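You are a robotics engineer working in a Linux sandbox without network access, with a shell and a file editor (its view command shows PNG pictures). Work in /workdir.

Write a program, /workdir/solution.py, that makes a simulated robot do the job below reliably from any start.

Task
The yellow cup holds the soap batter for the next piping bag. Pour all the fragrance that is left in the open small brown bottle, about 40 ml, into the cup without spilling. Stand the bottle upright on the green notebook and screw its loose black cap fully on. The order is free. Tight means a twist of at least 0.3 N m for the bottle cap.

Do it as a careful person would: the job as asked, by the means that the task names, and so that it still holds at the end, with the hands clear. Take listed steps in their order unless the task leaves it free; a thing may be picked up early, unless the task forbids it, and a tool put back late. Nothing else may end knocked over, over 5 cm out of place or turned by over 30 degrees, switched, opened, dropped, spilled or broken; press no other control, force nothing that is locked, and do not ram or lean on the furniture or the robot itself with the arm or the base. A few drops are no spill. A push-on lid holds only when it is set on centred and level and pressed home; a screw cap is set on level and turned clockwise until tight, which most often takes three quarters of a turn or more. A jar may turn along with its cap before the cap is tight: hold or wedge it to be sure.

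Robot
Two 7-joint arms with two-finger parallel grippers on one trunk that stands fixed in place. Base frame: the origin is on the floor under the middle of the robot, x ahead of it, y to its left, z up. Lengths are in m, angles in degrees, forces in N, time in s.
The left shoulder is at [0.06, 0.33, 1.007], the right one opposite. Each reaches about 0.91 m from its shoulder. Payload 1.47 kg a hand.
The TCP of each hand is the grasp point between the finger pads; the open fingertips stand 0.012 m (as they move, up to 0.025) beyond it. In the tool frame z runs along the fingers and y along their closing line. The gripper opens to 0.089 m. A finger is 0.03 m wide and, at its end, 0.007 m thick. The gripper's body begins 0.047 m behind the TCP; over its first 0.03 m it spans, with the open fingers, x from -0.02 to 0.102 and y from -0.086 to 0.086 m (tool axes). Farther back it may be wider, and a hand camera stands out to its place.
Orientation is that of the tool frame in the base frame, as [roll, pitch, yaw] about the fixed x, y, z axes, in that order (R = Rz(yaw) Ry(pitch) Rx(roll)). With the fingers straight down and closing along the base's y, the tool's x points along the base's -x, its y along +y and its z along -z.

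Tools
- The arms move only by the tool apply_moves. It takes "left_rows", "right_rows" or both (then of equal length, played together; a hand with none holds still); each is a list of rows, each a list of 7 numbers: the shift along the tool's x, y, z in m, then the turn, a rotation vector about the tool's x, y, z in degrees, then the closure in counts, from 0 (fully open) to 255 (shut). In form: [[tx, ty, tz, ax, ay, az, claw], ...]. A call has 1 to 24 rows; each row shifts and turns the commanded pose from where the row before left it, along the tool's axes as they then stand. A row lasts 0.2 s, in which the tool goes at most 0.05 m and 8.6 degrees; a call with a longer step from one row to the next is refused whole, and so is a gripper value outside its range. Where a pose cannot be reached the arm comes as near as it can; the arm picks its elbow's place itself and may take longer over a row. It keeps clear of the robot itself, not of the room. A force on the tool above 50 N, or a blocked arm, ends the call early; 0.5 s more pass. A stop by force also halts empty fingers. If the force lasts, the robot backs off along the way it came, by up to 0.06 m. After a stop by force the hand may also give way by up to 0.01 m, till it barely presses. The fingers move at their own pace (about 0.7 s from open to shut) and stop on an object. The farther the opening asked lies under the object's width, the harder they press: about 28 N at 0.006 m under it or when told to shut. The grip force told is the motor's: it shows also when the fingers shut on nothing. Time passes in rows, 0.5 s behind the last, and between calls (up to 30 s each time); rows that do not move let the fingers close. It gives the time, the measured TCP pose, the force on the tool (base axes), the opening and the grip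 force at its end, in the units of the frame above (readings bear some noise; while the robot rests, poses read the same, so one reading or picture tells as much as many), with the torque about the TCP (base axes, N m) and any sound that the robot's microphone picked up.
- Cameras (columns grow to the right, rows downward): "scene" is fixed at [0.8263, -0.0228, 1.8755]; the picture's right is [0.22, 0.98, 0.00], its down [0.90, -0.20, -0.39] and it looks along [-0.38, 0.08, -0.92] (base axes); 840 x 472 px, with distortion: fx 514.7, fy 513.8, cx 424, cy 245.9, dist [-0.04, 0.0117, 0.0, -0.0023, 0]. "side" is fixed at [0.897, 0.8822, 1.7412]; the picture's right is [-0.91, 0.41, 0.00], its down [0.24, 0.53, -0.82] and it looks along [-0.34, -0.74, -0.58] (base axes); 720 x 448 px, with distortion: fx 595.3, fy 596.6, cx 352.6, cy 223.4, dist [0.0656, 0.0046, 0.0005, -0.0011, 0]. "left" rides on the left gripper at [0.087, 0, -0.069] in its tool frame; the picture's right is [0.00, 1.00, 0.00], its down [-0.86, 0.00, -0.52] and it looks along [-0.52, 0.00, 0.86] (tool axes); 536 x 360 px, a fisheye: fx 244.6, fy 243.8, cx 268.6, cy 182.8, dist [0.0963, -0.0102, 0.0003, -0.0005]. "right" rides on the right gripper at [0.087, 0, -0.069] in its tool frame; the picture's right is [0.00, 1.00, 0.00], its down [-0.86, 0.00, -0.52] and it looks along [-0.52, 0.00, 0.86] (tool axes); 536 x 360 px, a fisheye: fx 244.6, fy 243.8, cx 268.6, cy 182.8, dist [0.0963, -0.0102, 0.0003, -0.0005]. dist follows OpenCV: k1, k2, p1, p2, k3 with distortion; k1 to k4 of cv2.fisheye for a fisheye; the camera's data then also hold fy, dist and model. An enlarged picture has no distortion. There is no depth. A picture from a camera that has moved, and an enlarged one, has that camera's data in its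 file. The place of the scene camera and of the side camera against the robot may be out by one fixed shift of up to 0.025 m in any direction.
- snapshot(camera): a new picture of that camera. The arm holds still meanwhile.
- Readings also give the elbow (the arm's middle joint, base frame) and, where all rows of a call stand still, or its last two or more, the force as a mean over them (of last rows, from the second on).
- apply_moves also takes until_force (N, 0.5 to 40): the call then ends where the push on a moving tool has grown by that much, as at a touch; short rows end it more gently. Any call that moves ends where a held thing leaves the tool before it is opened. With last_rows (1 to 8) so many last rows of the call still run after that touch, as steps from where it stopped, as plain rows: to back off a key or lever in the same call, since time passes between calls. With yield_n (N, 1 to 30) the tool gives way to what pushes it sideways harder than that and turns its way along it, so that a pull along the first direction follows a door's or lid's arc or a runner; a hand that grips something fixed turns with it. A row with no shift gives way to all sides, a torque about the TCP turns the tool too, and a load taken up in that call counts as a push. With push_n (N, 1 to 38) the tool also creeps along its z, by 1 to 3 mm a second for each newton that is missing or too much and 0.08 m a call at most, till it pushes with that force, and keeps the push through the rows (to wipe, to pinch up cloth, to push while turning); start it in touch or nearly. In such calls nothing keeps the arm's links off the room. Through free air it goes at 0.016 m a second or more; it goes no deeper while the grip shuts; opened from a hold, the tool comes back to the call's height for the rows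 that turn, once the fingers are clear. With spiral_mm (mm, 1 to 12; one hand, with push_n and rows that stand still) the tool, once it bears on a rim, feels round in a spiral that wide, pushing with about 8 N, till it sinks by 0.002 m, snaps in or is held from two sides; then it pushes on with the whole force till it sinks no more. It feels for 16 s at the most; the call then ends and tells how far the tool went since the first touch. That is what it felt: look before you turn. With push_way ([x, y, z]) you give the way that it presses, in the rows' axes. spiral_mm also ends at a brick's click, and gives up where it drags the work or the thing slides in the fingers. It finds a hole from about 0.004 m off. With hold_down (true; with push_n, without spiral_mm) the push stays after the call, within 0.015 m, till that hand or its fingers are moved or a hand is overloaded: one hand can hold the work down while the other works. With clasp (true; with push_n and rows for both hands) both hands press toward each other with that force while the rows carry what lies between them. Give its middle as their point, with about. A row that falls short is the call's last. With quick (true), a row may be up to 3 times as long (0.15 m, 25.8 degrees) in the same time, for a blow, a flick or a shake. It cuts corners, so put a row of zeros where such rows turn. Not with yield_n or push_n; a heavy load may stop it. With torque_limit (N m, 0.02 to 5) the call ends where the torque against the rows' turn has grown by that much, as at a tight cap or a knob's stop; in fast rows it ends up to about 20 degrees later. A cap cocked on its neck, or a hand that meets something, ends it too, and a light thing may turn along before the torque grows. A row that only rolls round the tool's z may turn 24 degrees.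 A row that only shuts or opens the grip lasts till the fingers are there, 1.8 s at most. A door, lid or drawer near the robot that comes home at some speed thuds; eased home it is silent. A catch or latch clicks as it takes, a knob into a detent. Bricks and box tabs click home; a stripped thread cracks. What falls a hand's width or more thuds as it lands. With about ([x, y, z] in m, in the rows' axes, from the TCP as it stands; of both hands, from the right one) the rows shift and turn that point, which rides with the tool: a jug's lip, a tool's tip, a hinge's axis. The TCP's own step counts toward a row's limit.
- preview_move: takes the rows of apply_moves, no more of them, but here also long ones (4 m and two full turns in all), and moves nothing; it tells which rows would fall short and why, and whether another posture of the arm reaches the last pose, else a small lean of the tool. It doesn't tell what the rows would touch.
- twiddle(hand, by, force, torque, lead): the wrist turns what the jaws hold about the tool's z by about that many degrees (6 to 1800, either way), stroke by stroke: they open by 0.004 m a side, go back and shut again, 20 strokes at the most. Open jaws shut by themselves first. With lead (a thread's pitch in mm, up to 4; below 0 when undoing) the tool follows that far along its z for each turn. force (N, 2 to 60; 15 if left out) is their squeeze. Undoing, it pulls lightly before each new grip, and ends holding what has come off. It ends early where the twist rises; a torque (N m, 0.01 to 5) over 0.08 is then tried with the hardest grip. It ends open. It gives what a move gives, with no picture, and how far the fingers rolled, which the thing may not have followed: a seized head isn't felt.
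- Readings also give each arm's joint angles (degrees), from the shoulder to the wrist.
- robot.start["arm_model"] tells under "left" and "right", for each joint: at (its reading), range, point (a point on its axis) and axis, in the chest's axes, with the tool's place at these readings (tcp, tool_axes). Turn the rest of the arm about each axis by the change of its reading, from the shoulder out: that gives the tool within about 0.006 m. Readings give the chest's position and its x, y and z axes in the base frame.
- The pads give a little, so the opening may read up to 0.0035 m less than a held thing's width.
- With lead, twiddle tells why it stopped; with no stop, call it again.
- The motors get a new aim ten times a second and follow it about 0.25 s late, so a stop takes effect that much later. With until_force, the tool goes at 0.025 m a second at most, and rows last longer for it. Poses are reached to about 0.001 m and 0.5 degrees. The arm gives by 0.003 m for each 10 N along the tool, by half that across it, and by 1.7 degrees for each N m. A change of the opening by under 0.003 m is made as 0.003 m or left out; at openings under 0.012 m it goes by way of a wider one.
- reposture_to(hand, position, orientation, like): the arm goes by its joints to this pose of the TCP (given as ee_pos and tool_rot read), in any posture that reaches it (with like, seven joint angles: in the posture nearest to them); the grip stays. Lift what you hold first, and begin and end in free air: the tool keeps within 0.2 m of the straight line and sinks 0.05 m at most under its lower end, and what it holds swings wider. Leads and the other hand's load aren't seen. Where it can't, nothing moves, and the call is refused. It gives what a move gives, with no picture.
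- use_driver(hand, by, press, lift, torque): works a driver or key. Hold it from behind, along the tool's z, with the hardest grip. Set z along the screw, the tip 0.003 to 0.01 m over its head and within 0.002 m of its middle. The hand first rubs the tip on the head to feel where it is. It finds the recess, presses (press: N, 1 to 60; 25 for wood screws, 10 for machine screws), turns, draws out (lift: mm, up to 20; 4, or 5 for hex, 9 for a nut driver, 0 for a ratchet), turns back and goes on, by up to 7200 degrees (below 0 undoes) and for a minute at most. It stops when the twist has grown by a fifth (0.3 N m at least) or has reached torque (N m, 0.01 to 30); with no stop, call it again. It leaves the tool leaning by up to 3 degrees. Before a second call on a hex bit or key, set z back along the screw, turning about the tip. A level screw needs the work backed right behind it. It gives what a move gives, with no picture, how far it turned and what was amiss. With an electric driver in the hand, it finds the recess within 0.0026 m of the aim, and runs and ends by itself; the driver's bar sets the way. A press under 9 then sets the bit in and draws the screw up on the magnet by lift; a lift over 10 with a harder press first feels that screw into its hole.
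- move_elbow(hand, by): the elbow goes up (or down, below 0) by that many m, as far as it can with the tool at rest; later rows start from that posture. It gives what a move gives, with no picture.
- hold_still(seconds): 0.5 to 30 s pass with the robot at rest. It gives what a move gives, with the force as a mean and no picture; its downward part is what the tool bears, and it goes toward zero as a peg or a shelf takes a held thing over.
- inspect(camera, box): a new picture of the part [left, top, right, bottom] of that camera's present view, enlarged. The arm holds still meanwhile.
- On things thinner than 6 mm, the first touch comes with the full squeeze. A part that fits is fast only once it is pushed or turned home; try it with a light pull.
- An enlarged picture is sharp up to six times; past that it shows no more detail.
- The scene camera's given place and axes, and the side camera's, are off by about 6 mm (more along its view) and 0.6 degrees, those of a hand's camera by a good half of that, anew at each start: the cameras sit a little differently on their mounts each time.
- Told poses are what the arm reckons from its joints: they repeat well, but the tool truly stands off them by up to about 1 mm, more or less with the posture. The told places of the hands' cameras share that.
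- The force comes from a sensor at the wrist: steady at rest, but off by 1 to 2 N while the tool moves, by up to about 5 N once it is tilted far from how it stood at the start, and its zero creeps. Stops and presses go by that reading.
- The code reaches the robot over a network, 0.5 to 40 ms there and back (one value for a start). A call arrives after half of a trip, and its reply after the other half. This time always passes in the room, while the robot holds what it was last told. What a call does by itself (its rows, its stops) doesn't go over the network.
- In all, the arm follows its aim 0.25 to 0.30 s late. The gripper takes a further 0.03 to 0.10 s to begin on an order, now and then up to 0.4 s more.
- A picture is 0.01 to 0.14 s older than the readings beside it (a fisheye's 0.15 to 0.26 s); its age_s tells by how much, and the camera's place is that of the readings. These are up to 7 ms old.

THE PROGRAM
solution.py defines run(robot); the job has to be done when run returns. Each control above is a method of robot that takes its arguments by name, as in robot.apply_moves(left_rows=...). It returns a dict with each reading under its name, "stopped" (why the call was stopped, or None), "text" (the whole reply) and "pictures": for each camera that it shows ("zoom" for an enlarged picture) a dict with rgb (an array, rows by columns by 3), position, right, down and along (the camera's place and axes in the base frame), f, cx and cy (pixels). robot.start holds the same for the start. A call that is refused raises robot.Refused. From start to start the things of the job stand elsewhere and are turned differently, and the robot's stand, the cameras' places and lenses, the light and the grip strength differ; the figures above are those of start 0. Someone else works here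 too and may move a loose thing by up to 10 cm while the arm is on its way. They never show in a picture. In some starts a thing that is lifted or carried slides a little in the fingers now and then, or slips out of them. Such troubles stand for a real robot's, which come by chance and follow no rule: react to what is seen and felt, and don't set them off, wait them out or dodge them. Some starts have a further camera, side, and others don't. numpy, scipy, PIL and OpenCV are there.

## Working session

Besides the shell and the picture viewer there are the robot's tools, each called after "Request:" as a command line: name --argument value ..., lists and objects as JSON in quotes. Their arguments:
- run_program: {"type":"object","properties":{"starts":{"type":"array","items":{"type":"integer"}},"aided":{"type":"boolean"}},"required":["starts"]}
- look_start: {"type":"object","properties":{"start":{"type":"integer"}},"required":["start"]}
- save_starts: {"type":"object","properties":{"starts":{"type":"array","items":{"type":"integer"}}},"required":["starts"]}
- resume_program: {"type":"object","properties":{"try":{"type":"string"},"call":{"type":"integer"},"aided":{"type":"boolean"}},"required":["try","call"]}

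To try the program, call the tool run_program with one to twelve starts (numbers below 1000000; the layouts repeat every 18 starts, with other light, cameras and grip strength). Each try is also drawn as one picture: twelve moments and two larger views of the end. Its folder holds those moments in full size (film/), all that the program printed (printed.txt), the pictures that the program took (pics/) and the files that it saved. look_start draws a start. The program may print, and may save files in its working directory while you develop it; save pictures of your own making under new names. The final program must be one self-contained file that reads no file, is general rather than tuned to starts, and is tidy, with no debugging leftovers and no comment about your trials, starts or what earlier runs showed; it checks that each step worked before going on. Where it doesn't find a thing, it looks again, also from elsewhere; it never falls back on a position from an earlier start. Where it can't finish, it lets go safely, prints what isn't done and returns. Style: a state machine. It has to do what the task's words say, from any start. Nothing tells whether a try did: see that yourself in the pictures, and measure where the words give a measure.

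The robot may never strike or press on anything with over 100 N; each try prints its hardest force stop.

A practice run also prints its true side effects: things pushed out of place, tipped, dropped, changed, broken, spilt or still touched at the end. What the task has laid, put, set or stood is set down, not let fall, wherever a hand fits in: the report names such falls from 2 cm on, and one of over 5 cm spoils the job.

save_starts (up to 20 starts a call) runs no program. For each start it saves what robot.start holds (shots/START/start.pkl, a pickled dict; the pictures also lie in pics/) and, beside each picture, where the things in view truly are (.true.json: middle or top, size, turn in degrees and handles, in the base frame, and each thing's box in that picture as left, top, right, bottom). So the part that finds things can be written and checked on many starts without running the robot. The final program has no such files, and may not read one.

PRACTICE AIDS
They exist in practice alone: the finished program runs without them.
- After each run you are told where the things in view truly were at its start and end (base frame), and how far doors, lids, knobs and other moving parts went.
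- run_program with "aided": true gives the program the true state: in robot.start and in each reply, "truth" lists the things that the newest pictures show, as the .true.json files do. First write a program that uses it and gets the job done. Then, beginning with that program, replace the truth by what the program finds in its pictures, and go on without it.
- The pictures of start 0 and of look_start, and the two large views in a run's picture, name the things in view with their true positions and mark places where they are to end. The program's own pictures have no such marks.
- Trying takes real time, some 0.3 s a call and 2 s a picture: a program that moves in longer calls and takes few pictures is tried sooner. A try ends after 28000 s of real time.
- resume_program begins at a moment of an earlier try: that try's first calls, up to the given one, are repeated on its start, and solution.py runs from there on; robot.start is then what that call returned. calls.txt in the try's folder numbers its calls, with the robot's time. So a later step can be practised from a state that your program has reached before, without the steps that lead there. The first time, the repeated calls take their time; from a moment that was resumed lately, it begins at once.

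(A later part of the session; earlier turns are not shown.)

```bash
        reach = np.linalg.norm(CELLS - self.right.chain.points[0, :2], axis=2)
        fit = (routes.room > 0.06) & (reach < 0.61)
        tried = []
        for cell in CELLS[fit][np.argsort(routes.total[fit])]:
            goal = self.bench.standing(cell)
            if len(tried) < 30 and all(apart(goal, other) > 0.018 for other in tried):
                tried.append(goal)
                if self.suits_capping(goal, spare=0.008):
                    way = self.low_way(arm, routes.to(goal), max(self.hold_yaw, 25), LIFT)
                    if self.margin(arm, way, arm.joints, SIDE_OPENING, self.bench.feet) > 0:
                        if not self.carry(arm, way, CARRY_GRIP):
                            return self.carry_to_middle
                        self.set_down(arm)
                        return self.recover
        raise Setback("no bare place suits both hands")

    def take_cap(self):
        """Pick the cap up from above and bring it to just behind the bottle's mouth."""
        arm, feet = self.right, self.bench.feet
        yaw, joints = self.plan_cap_grip(feet)
        arm.open(OPEN)
        arm.swing(self.over_cap(feet["cap"], yaw, HIGH), joints)
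        for height in (0.12, 0.055):
            arm.move(self.over_cap(feet["cap"], yaw, height))
            self.confirm(CAP, arm.look())
            self.check_unmoved()
        arm.open(CAP_OPENING)
        foot, tip = feet["cap"], fingertip(CAP_OPENING)
        arm.move_exactly(self.over_cap(foot, yaw, tip + 0.006))
        if not arm.feel_down(0.014) or abs(arm.pose.place[2] - tip - foot[2]) > 0.006:
            raise Setback("the fingertips did not meet the counter beside the cap")
        arm.move(shifted(arm.aim, 0.0035 * UP))
        self.confirm(CAP, arm.look())
        arm.grasp(CAP, feet["cap"])
        self.cap_home = feet.pop("cap")
        waiting = self.cap_waiting_place()
        arm.move(arm.carrying(np.r_[self.cap_home[:2], waiting[2]], yaw), arm.carrying(waiting, self.hold_yaw), step=0.015)
        return self.hold_bottle

    def hold_bottle(self):
        self.take_from_side(self.left, HOLD_GRIP._replace(yaws=(self.hold_yaw,)))
        return self.screw_cap if self.cap_on else self.seat_cap

    def seat_cap(self):
        """Set the cap level on the neck, as the holding hand's camera sees both, and feel it home."""
        arm = self.right
        for _ in range(3):
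            arm.move(arm.carrying(self.cap_waiting_place(), self.hold_yaw), step=0.01)
            view = self.look_at_neck()
            self.check_grip(self.left, view)
            self.check_grip(arm, view, exact=True)
            if arm.load.foot[2] - CAP.height > fingertip(arm.width) - 0.004 or abs(arm.load.foot[0]) > 0.011:
                raise Setback("the cap has slid to the very edge of the pads")
            foot = self.left.held()[0]
            arm.move(arm.carrying(foot + (BOTTLE.height + 0.012) * UP, self.hold_yaw), step=0.01)
            arm.move_exactly(arm.carrying(foot + (BOTTLE.height + 0.005) * UP, self.hold_yaw))
            if arm.feel_down(0.022) and arm.held()[0][2] - foot[2] > SEATED + 0.003:
                self.link.call("apply_moves", right_rows=[[0, 0, 0, 0, 0, 0, 255]] * 5, push_n=8, spiral_mm=5)
                arm.aim = arm.pose
            if not arm.has_hold():
                raise Setback("the cap has left the fingers")
            if abs(arm.held()[0][2] - foot[2] - SEATED) < 0.004:
                pose = arm.pose
                self.cap_axis = pose.place + pose.axes @ (arm.load.foot * [1, 0, 1])
                self.cap_on, self.turned = True, 0.0
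                arm.open(TWIST_OPENING)
                return self.screw_cap
            arm.move(shifted(arm.aim, 0.02 * UP), step=0.01)
        raise Setback("the cap does not go down over the neck")

    def screw_cap(self):
        """Turn the cap clockwise, stroke by stroke, until the wrist feels it tight."""
        arm, foot = self.right, self.left.held()[0]
        if arm.pose.axes[2, 2] > -0.99:
            self.cap_axis, above = foot, self.over_cap(foot, self.hold_yaw, HIGH)
            arm.open(TWIST_OPENING)
            arm.swing(above, self.posture(arm, above, DOWN_POSTURE))
        place = np.r_[self.cap_axis[:2], foot[2] + TWIST_HEIGHT]
        for _ in range(14):
            arm.move(Pose(place, tool_axes(self.hold_yaw + STROKE, 90)), step=0.015, step_turn=8)
            arm.grasp(CAP, place - (TWIST_HEIGHT - SEATED) * UP)
            arm.load = None
            twist = self.twist_cap(place)
            arm.open(TWIST_OPENING)
            if twist >= TIGHT_ENOUGH:
                self.tight = True
                return self.recover
        raise Setback("the cap turns without getting tight")

    def take_capped_bottle(self):
        self.take_from_side(self.right, CARRY_GRIP)
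        return self.carry_to_notebook

    def carry_to_notebook(self):
        arm, goal = self.right, self.bench.notebook.middle
        points = Routes(self.bench, arm.held()[0], -35, avoid_notebook=False).to(goal)
        for yaw in (-40, -55, -25, -70, -10, -85, 5):
            way = self.low_way(arm, points, yaw, LIFT + 0.008)
            if self.margin(arm, way, arm.joints, SIDE_OPENING, self.bench.feet) > 0:
                if not self.carry(arm, way, CARRY_GRIP):
                    return self.carry_to_notebook
                self.set_down(arm)
                return self.recover
        raise Setback("no way to the notebook is clear")

    # ---- looking

    def fixed_view(self, camera):
        """The view of the scene or side camera, with what the arms cover marked."""
        view = View(self.link.picture(camera), self.shifts[camera])
        for arm in (self.left, self.right):
            view.hide_balls(arm.chain.balls(arm.joints, arm.width) + [0, 0, 0, 0.008])
        return view

    def views(self):
        """One view of the counter after another, for as long as something is missing."""
        for camera in self.shifts:
            yield camera, self.fixed_view(camera)
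        for arm, across in ((self.left, 0.25), (self.right, 0.25), (self.left, 0.0), (self.right, 0.0)):
            pose = Pose(np.array([0.52, arm.side * across, self.bench.height + HIGH + 0.03]), tool_axes(arm.side * 35, 40))
            arm.swing(pose, self.posture(arm, pose, SIDE_POSTURE))
            view = arm.look()
            self.park(arm)
            yield arm.hand, view

    def find(self, thing, view, expected=None):
        """The foot of the thing in a view, tried first where it is expected; None if it does not show."""
        find = thing.near(view, expected) if expected is not None else None
        find = find or thing.search(view, self.bench.height, within_work)
        if find and abs(find.foot[2] - self.bench.ground(find.foot)) > 0.005:
            find = thing.near(view, self.bench.standing(find.foot)) or find
        return find.foot if find else None

    def find_all(self):
        bench, wanted = self.bench, [self.bottle, CUP] + ([] if self.cap_on else [CAP])
        bench.feet, bench.notebook, self.sighted, overview = {}, None, {}, None
        for camera, view in self.views():
            overview = overview or view
            bench.notebook = bench.notebook or find_notebook(view, bench.height)
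            for thing in wanted:
                foot = None if thing.name in bench.feet else self.find(thing, view)
                if foot is not None:
                    bench.feet[thing.name] = self.sighted[thing.name] = foot
            missing = [thing.name for thing in wanted if thing.name not in bench.feet]
            missing += [] if bench.notebook else ["notebook"]
            if not missing:
                bench.chart(overview)
                return
        raise Setback("nowhere to be seen: " + ", ".join(missing))

    def moved_things(self):
        """Names of the standing things that the scene camera now shows elsewhere; their places are updated."""
        bench, view, moved = self.bench, self.fixed_view("scene"), []
        for thing in (self.bottle, CUP, CAP):
            if thing.name in bench.feet:
                before = self.sighted[thing.name]
                foot = self.find(thing, view, before)
                if foot is None and view.shows(thing.outline(before, UP, view.eye)[0]).all():
                    raise Setback(f"the {thing.name} is gone from its place")
                if foot is not None and apart(foot, before) > 0.015:
                    bench.feet[thing.name] = self.sighted[thing.name] = foot
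                    moved.append(thing.name)
        notebook = find_notebook(view, bench.height)
        if notebook and apart(notebook.middle, bench.notebook.middle) > 0.02:
            bench.notebook = notebook
            moved.append("notebook")
        return moved

    def check_unmoved(self):
        moved = self.moved_things()
        if moved:
            raise Setback("no longer where it was: " + ", ".join(moved))

    def confirm(self, thing, view):
        """Take a standing thing's exact place from a hand camera's view."""
        expected = self.bench.feet[thing.name]
        foot = self.find(thing, view, expected)
        if foot is None or apart(foot, expected) > 0.025:
            raise Setback(f"the {thing.name} is not where it was seen")
        self.bench.feet[thing.name] = foot

    def measure_height(self, views):
        """The counter's height, from the bottle as seen from several places."""
        bench = self.bench
        before = bench.feet["bottle"]
        find = self.bottle.fit(views, before, UP, 0.03 * np.eye(6)[:3], 0.006)
        if find.match > 0.8:
            rise = (find.foot[2] - before[2]) * UP
            bench.feet = {name: foot + rise for name, foot in bench.feet.items()} | {"bottle": find.foot}
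            bench.height, self.height_known = bench.height + rise[2], True

    def look_at_neck(self):
        view = self.left.look()
        view.hide_gripper(self.right.pose, self.right.width)
        return view

    def check_grip(self, arm, view, exact=False):
        """Measure how the load lies in the hand now, and tell how far it has slid."""
        if not arm.has_hold():
            raise Setback(f"the {arm.load.thing.name} has slipped out of the {arm.hand} hand")
        thing, pose, (foot, axis) = arm.load.thing, arm.pose, arm.held()
        sideways = np.cross(pose.axes[:, 1], axis)
        slides = [axis * up + sideways * side for up in (0, -0.008, 0.008, -0.016, -0.024) for side in (0, 0.007, -0.007)]
        find = thing.in_grip(view, pose, foot, axis, slides)
        if find is None:
            raise Setback(f"the {thing.name} does not show between the {arm.hand} fingers")
        slid = np.linalg.norm(find.foot - foot + (find.axis - axis) * thing.height)
        if exact or slid > 0.004:
            axis = find.axis if find.axis @ axis < np.cos(np.radians(3)) else axis
            top = find.foot + find.axis * thing.height
            arm.load = Load(thing, pose.axes.T @ (top - axis * thing.height - pose.place), pose.axes.T @ axis)

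    # ---- planning

    def posture(self, arm, pose, like):
        joints = arm.chain.solve(pose, like)
        if joints is None:
            raise Setback(f"a pose is out of the {arm.hand} arm's reach")
        return joints

    def margin(self, arm, poses, joints, width, feet):
        """By how much the arm, starting from joints, keeps the distances it should on a way; below 0 if not."""
        least = 1.0
        for pose in [poses[0]] + steps_along(poses, 0.03, 10):
            before, joints = joints, arm.chain.solve(pose, joints, 12)
            if joints is None or np.abs(joints - before).max() > 30:
                return -1.0
            tall, flat = self.bench.clearance(arm.chain.balls(joints, width), feet)
            least = min(least, tall - 0.008, 3 * flat)
        return least

    def grip_pose(self, foot, yaw, grip, back=0.0, above=0.0):
        return Pose(foot - (GRIP_DEPTH + back) * heading(yaw) + (grip.height + above) * UP, tool_axes(yaw, grip.pitch))

    def over_cap(self, foot, yaw, height):
        return Pose(foot + height * UP, tool_axes(yaw, 90))

    def best_plan(self, arm, ways, like, width, feet, spare):
        """Of the ways by yaw, the first that is well clear, else the clearest: its yaw and first posture."""
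        best, most = None, spare
        for yaw, way in ways.items():
            joints = arm.chain.solve(way[0], like)
            margin = -1.0 if joints is None else self.margin(arm, way, joints, width, feet)
            if margin > most:
                best, most = (yaw, joints), margin
            if most > spare + 0.01:
                break
        return best

    def plan_grip(self, arm, grip, feet, spare=0.0):
        others = {name: foot for name, foot in feet.items() if name != "bottle"}
        ways = {arm.side * yaw: [self.grip_pose(feet["bottle"], arm.side * yaw, grip, *stop) for stop in APPROACH]
                for yaw in grip.yaws}
        return self.best_plan(arm, ways, SIDE_POSTURE, SIDE_OPENING, others, spare)

    def plan_cap_grip(self, feet, spare=0.0):
        others = {name: foot for name, foot in feet.items() if name != "cap"}
        ways = {yaw: [self.over_cap(feet["cap"], yaw, height) for height in (HIGH, 0.035)]
                for yaw in self.hold_yaw + np.array([0, 25, -25, 50, -50, 75, -75, 100, -100, 130])}
        return self.best_plan(self.right, ways, DOWN_POSTURE, OPEN, others, spare)

    def suits_capping(self, foot, spare=0.0):
        """Whether the bottle can be held and capped at foot; notes the holding hand's yaw for it."""
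        feet = self.bench.feet | {"bottle": foot}
        plan = self.plan_grip(self.left, HOLD_GRIP, {name: feet[name] for name in ("bottle", "cup")}, spare)
        if plan is None:
            return False
        self.hold_yaw = plan[0]
        waiting = self.over_cap(foot + (0.035 + spare) * heading(plan[0]), plan[0], 0.17)
        return (self.right.chain.solve(waiting, DOWN_POSTURE) is not None
                and (self.cap_on or self.plan_cap_grip(feet, spare) is not None))

    def cap_waiting_place(self):
        return self.bench.feet["bottle"] + 0.03 * heading(self.hold_yaw) + (BOTTLE.height + 0.015) * UP

    def low_way(self, arm, points, yaw, lift):
        """Poses that lift the bottle and carry it along the points, turning the hand to yaw meanwhile."""
        yaws = np.linspace(arm.yaw, yaw, len(points))
        return [arm.carrying(np.r_[point, self.bench.height + lift], angle) for point, angle in zip(points, yaws)]

    def pour_pose(self, yaw, tilt):
        arm, cup = self.left, self.bench.feet["cup"]
        aside, height = (np.interp(tilt, POUR_WAY[:, 0], POUR_WAY[:, i]) for i in (1, 2))
        axes = turn(tilt * heading(yaw)) @ arm.carrying(cup, yaw).axes
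        mouth = cup + aside * heading(yaw + 90) + height * UP
        pose = Pose(mouth - axes @ (arm.load.foot + BOTTLE.height * arm.load.axis), axes)
        balls = np.c_[pose.place + HAND_BALLS[:, :3] @ axes.T, HAND_BALLS[:, 3]]
        rise = 0.0
        while self.bench.clearance(balls + [0, 0, rise, 0], {"cup": cup})[0] < 0.012 and rise < 0.04:
            rise += 0.002
        return shifted(pose, rise * UP)

    # ---- handling

    def take_from_side(self, arm, grip):
        """Close in on the standing bottle, looking at each stop, and grasp its body."""
        bench, views = self.bench, []
        feet = {name: foot for name, foot in bench.feet.items()}
        plan = self.plan_grip(arm, grip, feet)
        if plan is None:
            raise Setback(f"the {arm.hand} hand has no clear way to the bottle")
        yaw, joints = plan
        arm.open(OPEN)
        arm.swing(self.grip_pose(bench.feet["bottle"], yaw, grip, *APPROACH[0]), joints)
        for stop in APPROACH:
            if views:
                arm.open(SIDE_OPENING)
                arm.move(self.grip_pose(bench.feet["bottle"], yaw, grip, *stop), step=0.015)
            views.append(self.look_at_neck() if self.right.load else arm.look())
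            self.confirm(self.bottle, views[-1])
            cup = CUP.near(views[-1], bench.feet["cup"])
            if cup and cup.seen > 0.8:
                bench.feet["cup"] = cup.foot
            if stop != APPROACH[-1]:
                self.check_unmoved()
            if len(views) == 2 and not self.height_known:
                self.measure_height(views)
        self.close_on_bottle(arm, yaw, grip)

    def close_on_bottle(self, arm, yaw, grip):
        foot = self.bench.feet["bottle"]
        arm.move_exactly(self.grip_pose(foot, yaw, grip))
        arm.grasp(self.bottle, foot)
        if grip is CARRY_GRIP:
            del self.bench.feet["bottle"]

    def carry(self, arm, way, grip):
        """Follow a low way in short legs; False if the bottle slid or a thing moved, so that it needs a new plan."""
        for leg in np.array_split(np.arange(len(way)), 1 + len(way) // 9):
            arm.move(*[way[i] for i in leg], step=0.014)
            self.check_grip(arm, arm.look())
            ideal = self.grip_pose(np.zeros(3), 0, grip)
            if np.linalg.norm(arm.load.foot + ideal.axes.T @ ideal.place) > 0.007:
                self.set_down(arm)
                self.confirm(self.bottle, arm.look())
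                self.close_on_bottle(arm, arm.yaw, grip)
                return False
            if self.moved_things():
                return False
        return True

    def right_bottle(self):
        """Bring the tilted bottle back the way it came, till it hangs upright beside the cup."""
        arm = self.left
        tilts = np.linspace(min(lean(arm.held()[1]), POUR_WAY[-1, 0]), 0, 16)
        arm.move(*[self.pour_pose(self.pour_yaw, tilt) for tilt in tilts], step=0.014, step_turn=6)

    def set_down(self, arm):
        """Lower the load until it is felt to stand, and open the fingers."""
        thing, foot = arm.load.thing, arm.held()[0]
        ground = self.bench.standing(foot)
        arm.move(arm.carrying(np.r_[foot[:2], min(foot[2], ground[2] + 0.015)], arm.yaw), step=0.01)
        if not arm.feel_down(0.045):
            raise Setback(f"the {thing.name} meets no ground")
        self.bench.feet[thing.name] = self.sighted[thing.name] = self.bench.standing(arm.held()[0])
        arm.open(CAP_OPENING if thing is CAP else SIDE_OPENING)

    def twist_cap(self, place):
        """One clockwise stroke; returns the twist (N m) that the cap then bears."""
        arm, end = self.right, self.hold_yaw - STROKE
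        start, idle = arm.yaw, arm.mean("moment", 2)[2]
        arm.play([Pose(place, tool_axes(end, 90))], 0.01, 4, torque_limit=0.12)
        twist = arm.mean("moment", 2)[2] - idle
        print("stroke", start - arm.yaw, twist, arm.reading("contact_force"), arm.reading("moment"))
        while 0.05 < twist < TIGHT - 0.02 and arm.yaw > end - 8:
            arm.play([Pose(place, tool_axes(arm.yaw - np.clip((TIGHT - twist) / 0.03, 1.5, 5), 90))], 0.01, 2)
            twist = arm.mean("moment", 2)[2] - idle
            print("  step", start - arm.yaw, twist)
        self.turned += start - arm.yaw
        return twist

    def clear_away(self, arm):
        """Let go of the load where it can stand, draw the hand back and up, and park the arm."""
        if arm.has_hold() and arm.load.thing is CAP:
            above = np.r_[self.cap_home[:2], arm.held()[0][2]]
            arm.move(arm.carrying(above, arm.yaw), step=0.015)
        if arm.has_hold():
            self.set_down(arm)
        pose, top = arm.aim, self.bench.height + HIGH
        level = pose.axes[2, 2] > -0.9
        if pose.place[2] < top - 0.01:
            arm.open(max(arm.width, SIDE_OPENING if level else TWIST_OPENING))
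            back = -0.08 * unit(pose.axes[:, 2] * [1, 1, 0]) * level
            arm.move(shifted(pose, back + 0.035 * UP), step=0.015)
            arm.move(shifted(pose, 1.5 * back + (top - pose.place[2]) * UP))
        self.park(arm)

    def park(self, arm):
        pose = Pose(np.array([0.36, arm.side * 0.5, self.bench.height + 0.3]), tool_axes(arm.side * 60, 30))
        if np.linalg.norm(arm.pose.place - pose.place) > 0.02:
            arm.swing(pose, self.posture(arm, pose, SIDE_POSTURE))
        arm.open(OPEN)


def run(robot):
    Job(robot).run()
E
cat > ../dev/tail.py <<'E'


# ---- development hooks
import pickle, time, traceback
np.set_printoptions(precision=1, suppress=True, linewidth=170, floatmode="fixed")
_N = {"bottle": "fragrance bottle", "cup": "plastic cup", "cap": "bottle cap", "notebook": "notebook"}
_LOG, _T = [], {}
def _wrap(cls, name, after=None, before=None):
    f = getattr(cls, name)
    def g(self, *a, **k):
        if before: before(self, *a, **k)
        r = f(self, *a, **k)
        if after: after(self, r, *a, **k)
        return r
    g.__name__ = name; setattr(cls, name, g)
def _call(self, r, name, **k):
    self.n = getattr(self, "n", 0) + 1
    for t in r.get("truth", []): _T[t["name"]] = t
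    if name == "snapshot": _LOG.append((self.n, k["camera"], {a: b for a, b in self.readings.items() if a not in ("pictures", "text")}, r))
    if r.get("stopped") and "as was asked" not in r["stopped"]: print("   stop", self.n, r["stopped"][:90])
    if "sound" in r.get("text", "") or "heard" in r.get("text", ""): print("   sound", self.n, [l for l in r["text"].split("\n") if "sound" in l or "heard" in l])
_wrap(Link, "call", _call)
def _err(thing, foot, axis=UP):
    t = _T.get(_N[thing.name]); h = {"bottle": .056, "cup": .059, "cap": .008}[thing.name]
    return "" if t is None else "err %s tilt %s" % ((foot + axis * h - t["centre"]) * 1000, t["tilt"])
for _s in "begin recover survey take_bottle carry_to_cup pour carry_to_middle take_cap hold_bottle seat_cap screw_cap take_capped_bottle carry_to_notebook".split():
    _wrap(Job, _s, before=lambda self, _s=_s: print("#", _s, getattr(self.link, "n", 0), "t", self.link.readings["time_s"]))
_wrap(Job, "confirm", lambda self, r, thing, view: print("  confirm", thing.name, _err(thing, self.bench.feet[thing.name])))
_wrap(Job, "measure_height", lambda self, r, v: print("  height %.4f" % self.bench.height, self.height_known, self.left.mount * 1000, "%.2f" % self.left.mount_match))
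_wrap(Job, "check_grip", lambda self, r, arm, view, **k: print("  grip", arm.hand[0], arm.load.foot * 1000, _err(arm.load.thing, *arm.held()), "cup", _err(CUP, self.bench.feet["cup"])[:22], "w %.4f" % arm.width))
_wrap(Job, "set_down", lambda self, r, arm: print("  down", {n: np.round(f * 1000).astype(int).tolist() for n, f in self.bench.feet.items()}))
_wrap(Job, "twist_cap", lambda self, r, place: print("  turned %.0f" % self.turned, _T.get("bottle cap", {}).get("foot_top_z"), _T.get("bottle cap", {}).get("tilt")))
_wrap(Arm, "feel_down", lambda self, r, d: print("  feel", r, "z %.4f" % self.pose.place[2], "foot %.4f" % self.held()[0][2] if self.load else ""))
def run(robot):
    t = time.process_time()
    try: Job(robot).run()
    except Exception: traceback.print_exc()
    print("cpu %.0f" % (time.process_time() - t))
    pickle.dump(_LOG, open("log.pkl", "wb"))
E
cat > ../dev/build.sh <<'E'
#!/bin/bash
cd /workdir/src; cat a_geometry.py b_vision.py c_arm.py d_bench.py e_job.py > ../dev/main.py
if [ "$1" = clean ]; then cp ../dev/main.py ../solution.py; else cat ../dev/main.py ../dev/tail.py > ../solution.py; fi
python -c "import ast;ast.parse(open('/workdir/solution.py').read())"; wc -l ../dev/main.py
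E
chmod +x ../dev/build.sh; ../dev/build.sh
cat > ../dev/p1.py <<'E'
# offline planning check
from main import *
import pickle,json,glob,time,sys
np.set_printoptions(precision=3,suppress=True)
class R:
    Refused=KeyError
    def __init__(s,st): s.start=st
ims=[]
for s in range(18):
    st=pickle.load(open(f'../shots/{s}/start.pkl','rb')); j=Job(R(st)); t0=time.time(); j.begin()
    j.link.picture=lambda c: st['pictures'][c]
    j.find_all(); b=j.bench; out='%d'%s; t1=time.time()
    def put(arm,q):
        p=arm.chain.forward(q)[0]; j.link.readings=dict(j.link.readings); rd=j.link.readings
        rd[arm.hand+'_ee_pos']=p.place; rd[arm.hand+'_tool_rot']=Rotation.from_matrix(p.axes).as_euler('xyz',degrees=True); rd[arm.hand+'_joint angles']=q; arm.aim=p; rd[arm.hand+'_gripper_width']=0.047
    def follow(arm,way):
        q=arm.joints
        for p in steps_along([arm.aim]+way,0.02,7): q=arm.chain.solve(p,q)
        put(arm,q)
    def take(arm):
        yaw,q=j.plan_grip(arm,CARRY_GRIP,b.feet); put(arm,q); f=b.feet.pop('bottle'); follow(arm,[j.grip_pose(f,yaw,CARRY_GRIP,*x) for x in APPROACH])
        p=arm.pose; arm.load=Load(BOTTLE,p.axes.T@(f-p.place),p.axes.T@UP); return yaw
    im=cv2.resize(np.dstack([np.where(b.bare,230,90).astype(np.uint8)]*3),None,fx=4,fy=4,interpolation=0)
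    px=lambda p:tuple(np.int32((np.array(p[:2])-CELLS[0,0])/CELL*4+2)[::-1].tolist())
    for n,r in(('cup',15),('cap',6),('bottle',10)): cv2.circle(im,px(b.feet[n]),r,(0,150,255),-1)
    def carry(arm,way,g):
        follow(arm,way); cv2.polylines(im,[np.int32([px(w.place+w.axes@arm.load.foot) for w in way])],False,(255,0,0) if arm is j.left else (0,0,255),1); global out; out+=' [yaw %.0f len %.2f]'%(arm.yaw,sum(apart(a.place,c.place) for a,c in zip(way,way[1:]))); return True
    j.carry=carry
    def down(arm): b.feet['bottle']=b.standing(arm.held()[0])
    j.set_down=down
    try:
        out+=' grip %d'%take(j.left); j.carry_to_cup(); j.poured=True; j.carry_to_middle(); out+=' hold %d at %s capyaw %s'%(j.hold_yaw,b.feet['bottle'][:2],j.plan_cap_grip(b.feet)[0]); cv2.circle(im,px(b.feet['bottle']),10,(255,0,0),1)
        b.feet.pop('cap'); out+=' rgrip %d'%take(j.right); j.carry_to_notebook()
    except (Setback,TypeError) as e: out+=' FAIL '+str(e)
    print(out,'%.1f %.1fs'%(t1-t0,time.time()-t1)); cv2.putText(im,str(s),(5,20),0,0.7,(0,0,255),2); ims.append(im)
ims+=[ims[0]*0]*2
cv2.imwrite('../m0.png',np.vstack([np.hstack(ims[i:i+4]) for i in range(0,20,4)]))
E
cd ../dev; python p1.py
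```

```text
1252 ../dev/main.py
0 grip 20 FAIL no way to the cup is clear 1.4 0.3s
1 grip 30 FAIL no way to the cup is clear 1.3 0.3s
2 grip 20 FAIL no way to the cup is clear 1.3 0.3s
3 grip 20 FAIL no way to the cup is clear 1.5 0.3s
4 grip 20 FAIL no way to the cup is clear 1.7 0.4s
5 grip 20 FAIL no way to the cup is clear 1.4 0.3s
6 grip 20 FAIL no way to the cup is clear 1.5 0.3s
7 grip 20 FAIL no way to the cup is clear 1.7 0.3s
8 grip 20 FAIL no way to the cup is clear 1.3 0.3s
9 grip 20 FAIL no way to the cup is clear 1.4 0.3s
10 grip 20 FAIL no way to the cup is clear 1.5 0.3s
11 grip 20 FAIL no way to the cup is clear 1.3 0.3s
12 grip 20 FAIL no way to the cup is clear 1.5 0.3s
13 grip 20 FAIL no way to the cup is clear 1.2 0.3s
14 grip 20 FAIL no way to the cup is clear 1.1 0.3s
15 grip 20 FAIL no way to the cup is clear 1.5 0.3s
16 grip 20 FAIL no way to the cup is clear 1.4 0.3s
17 grip 20 FAIL no way to the cup is clear 1.6 0.3s
```

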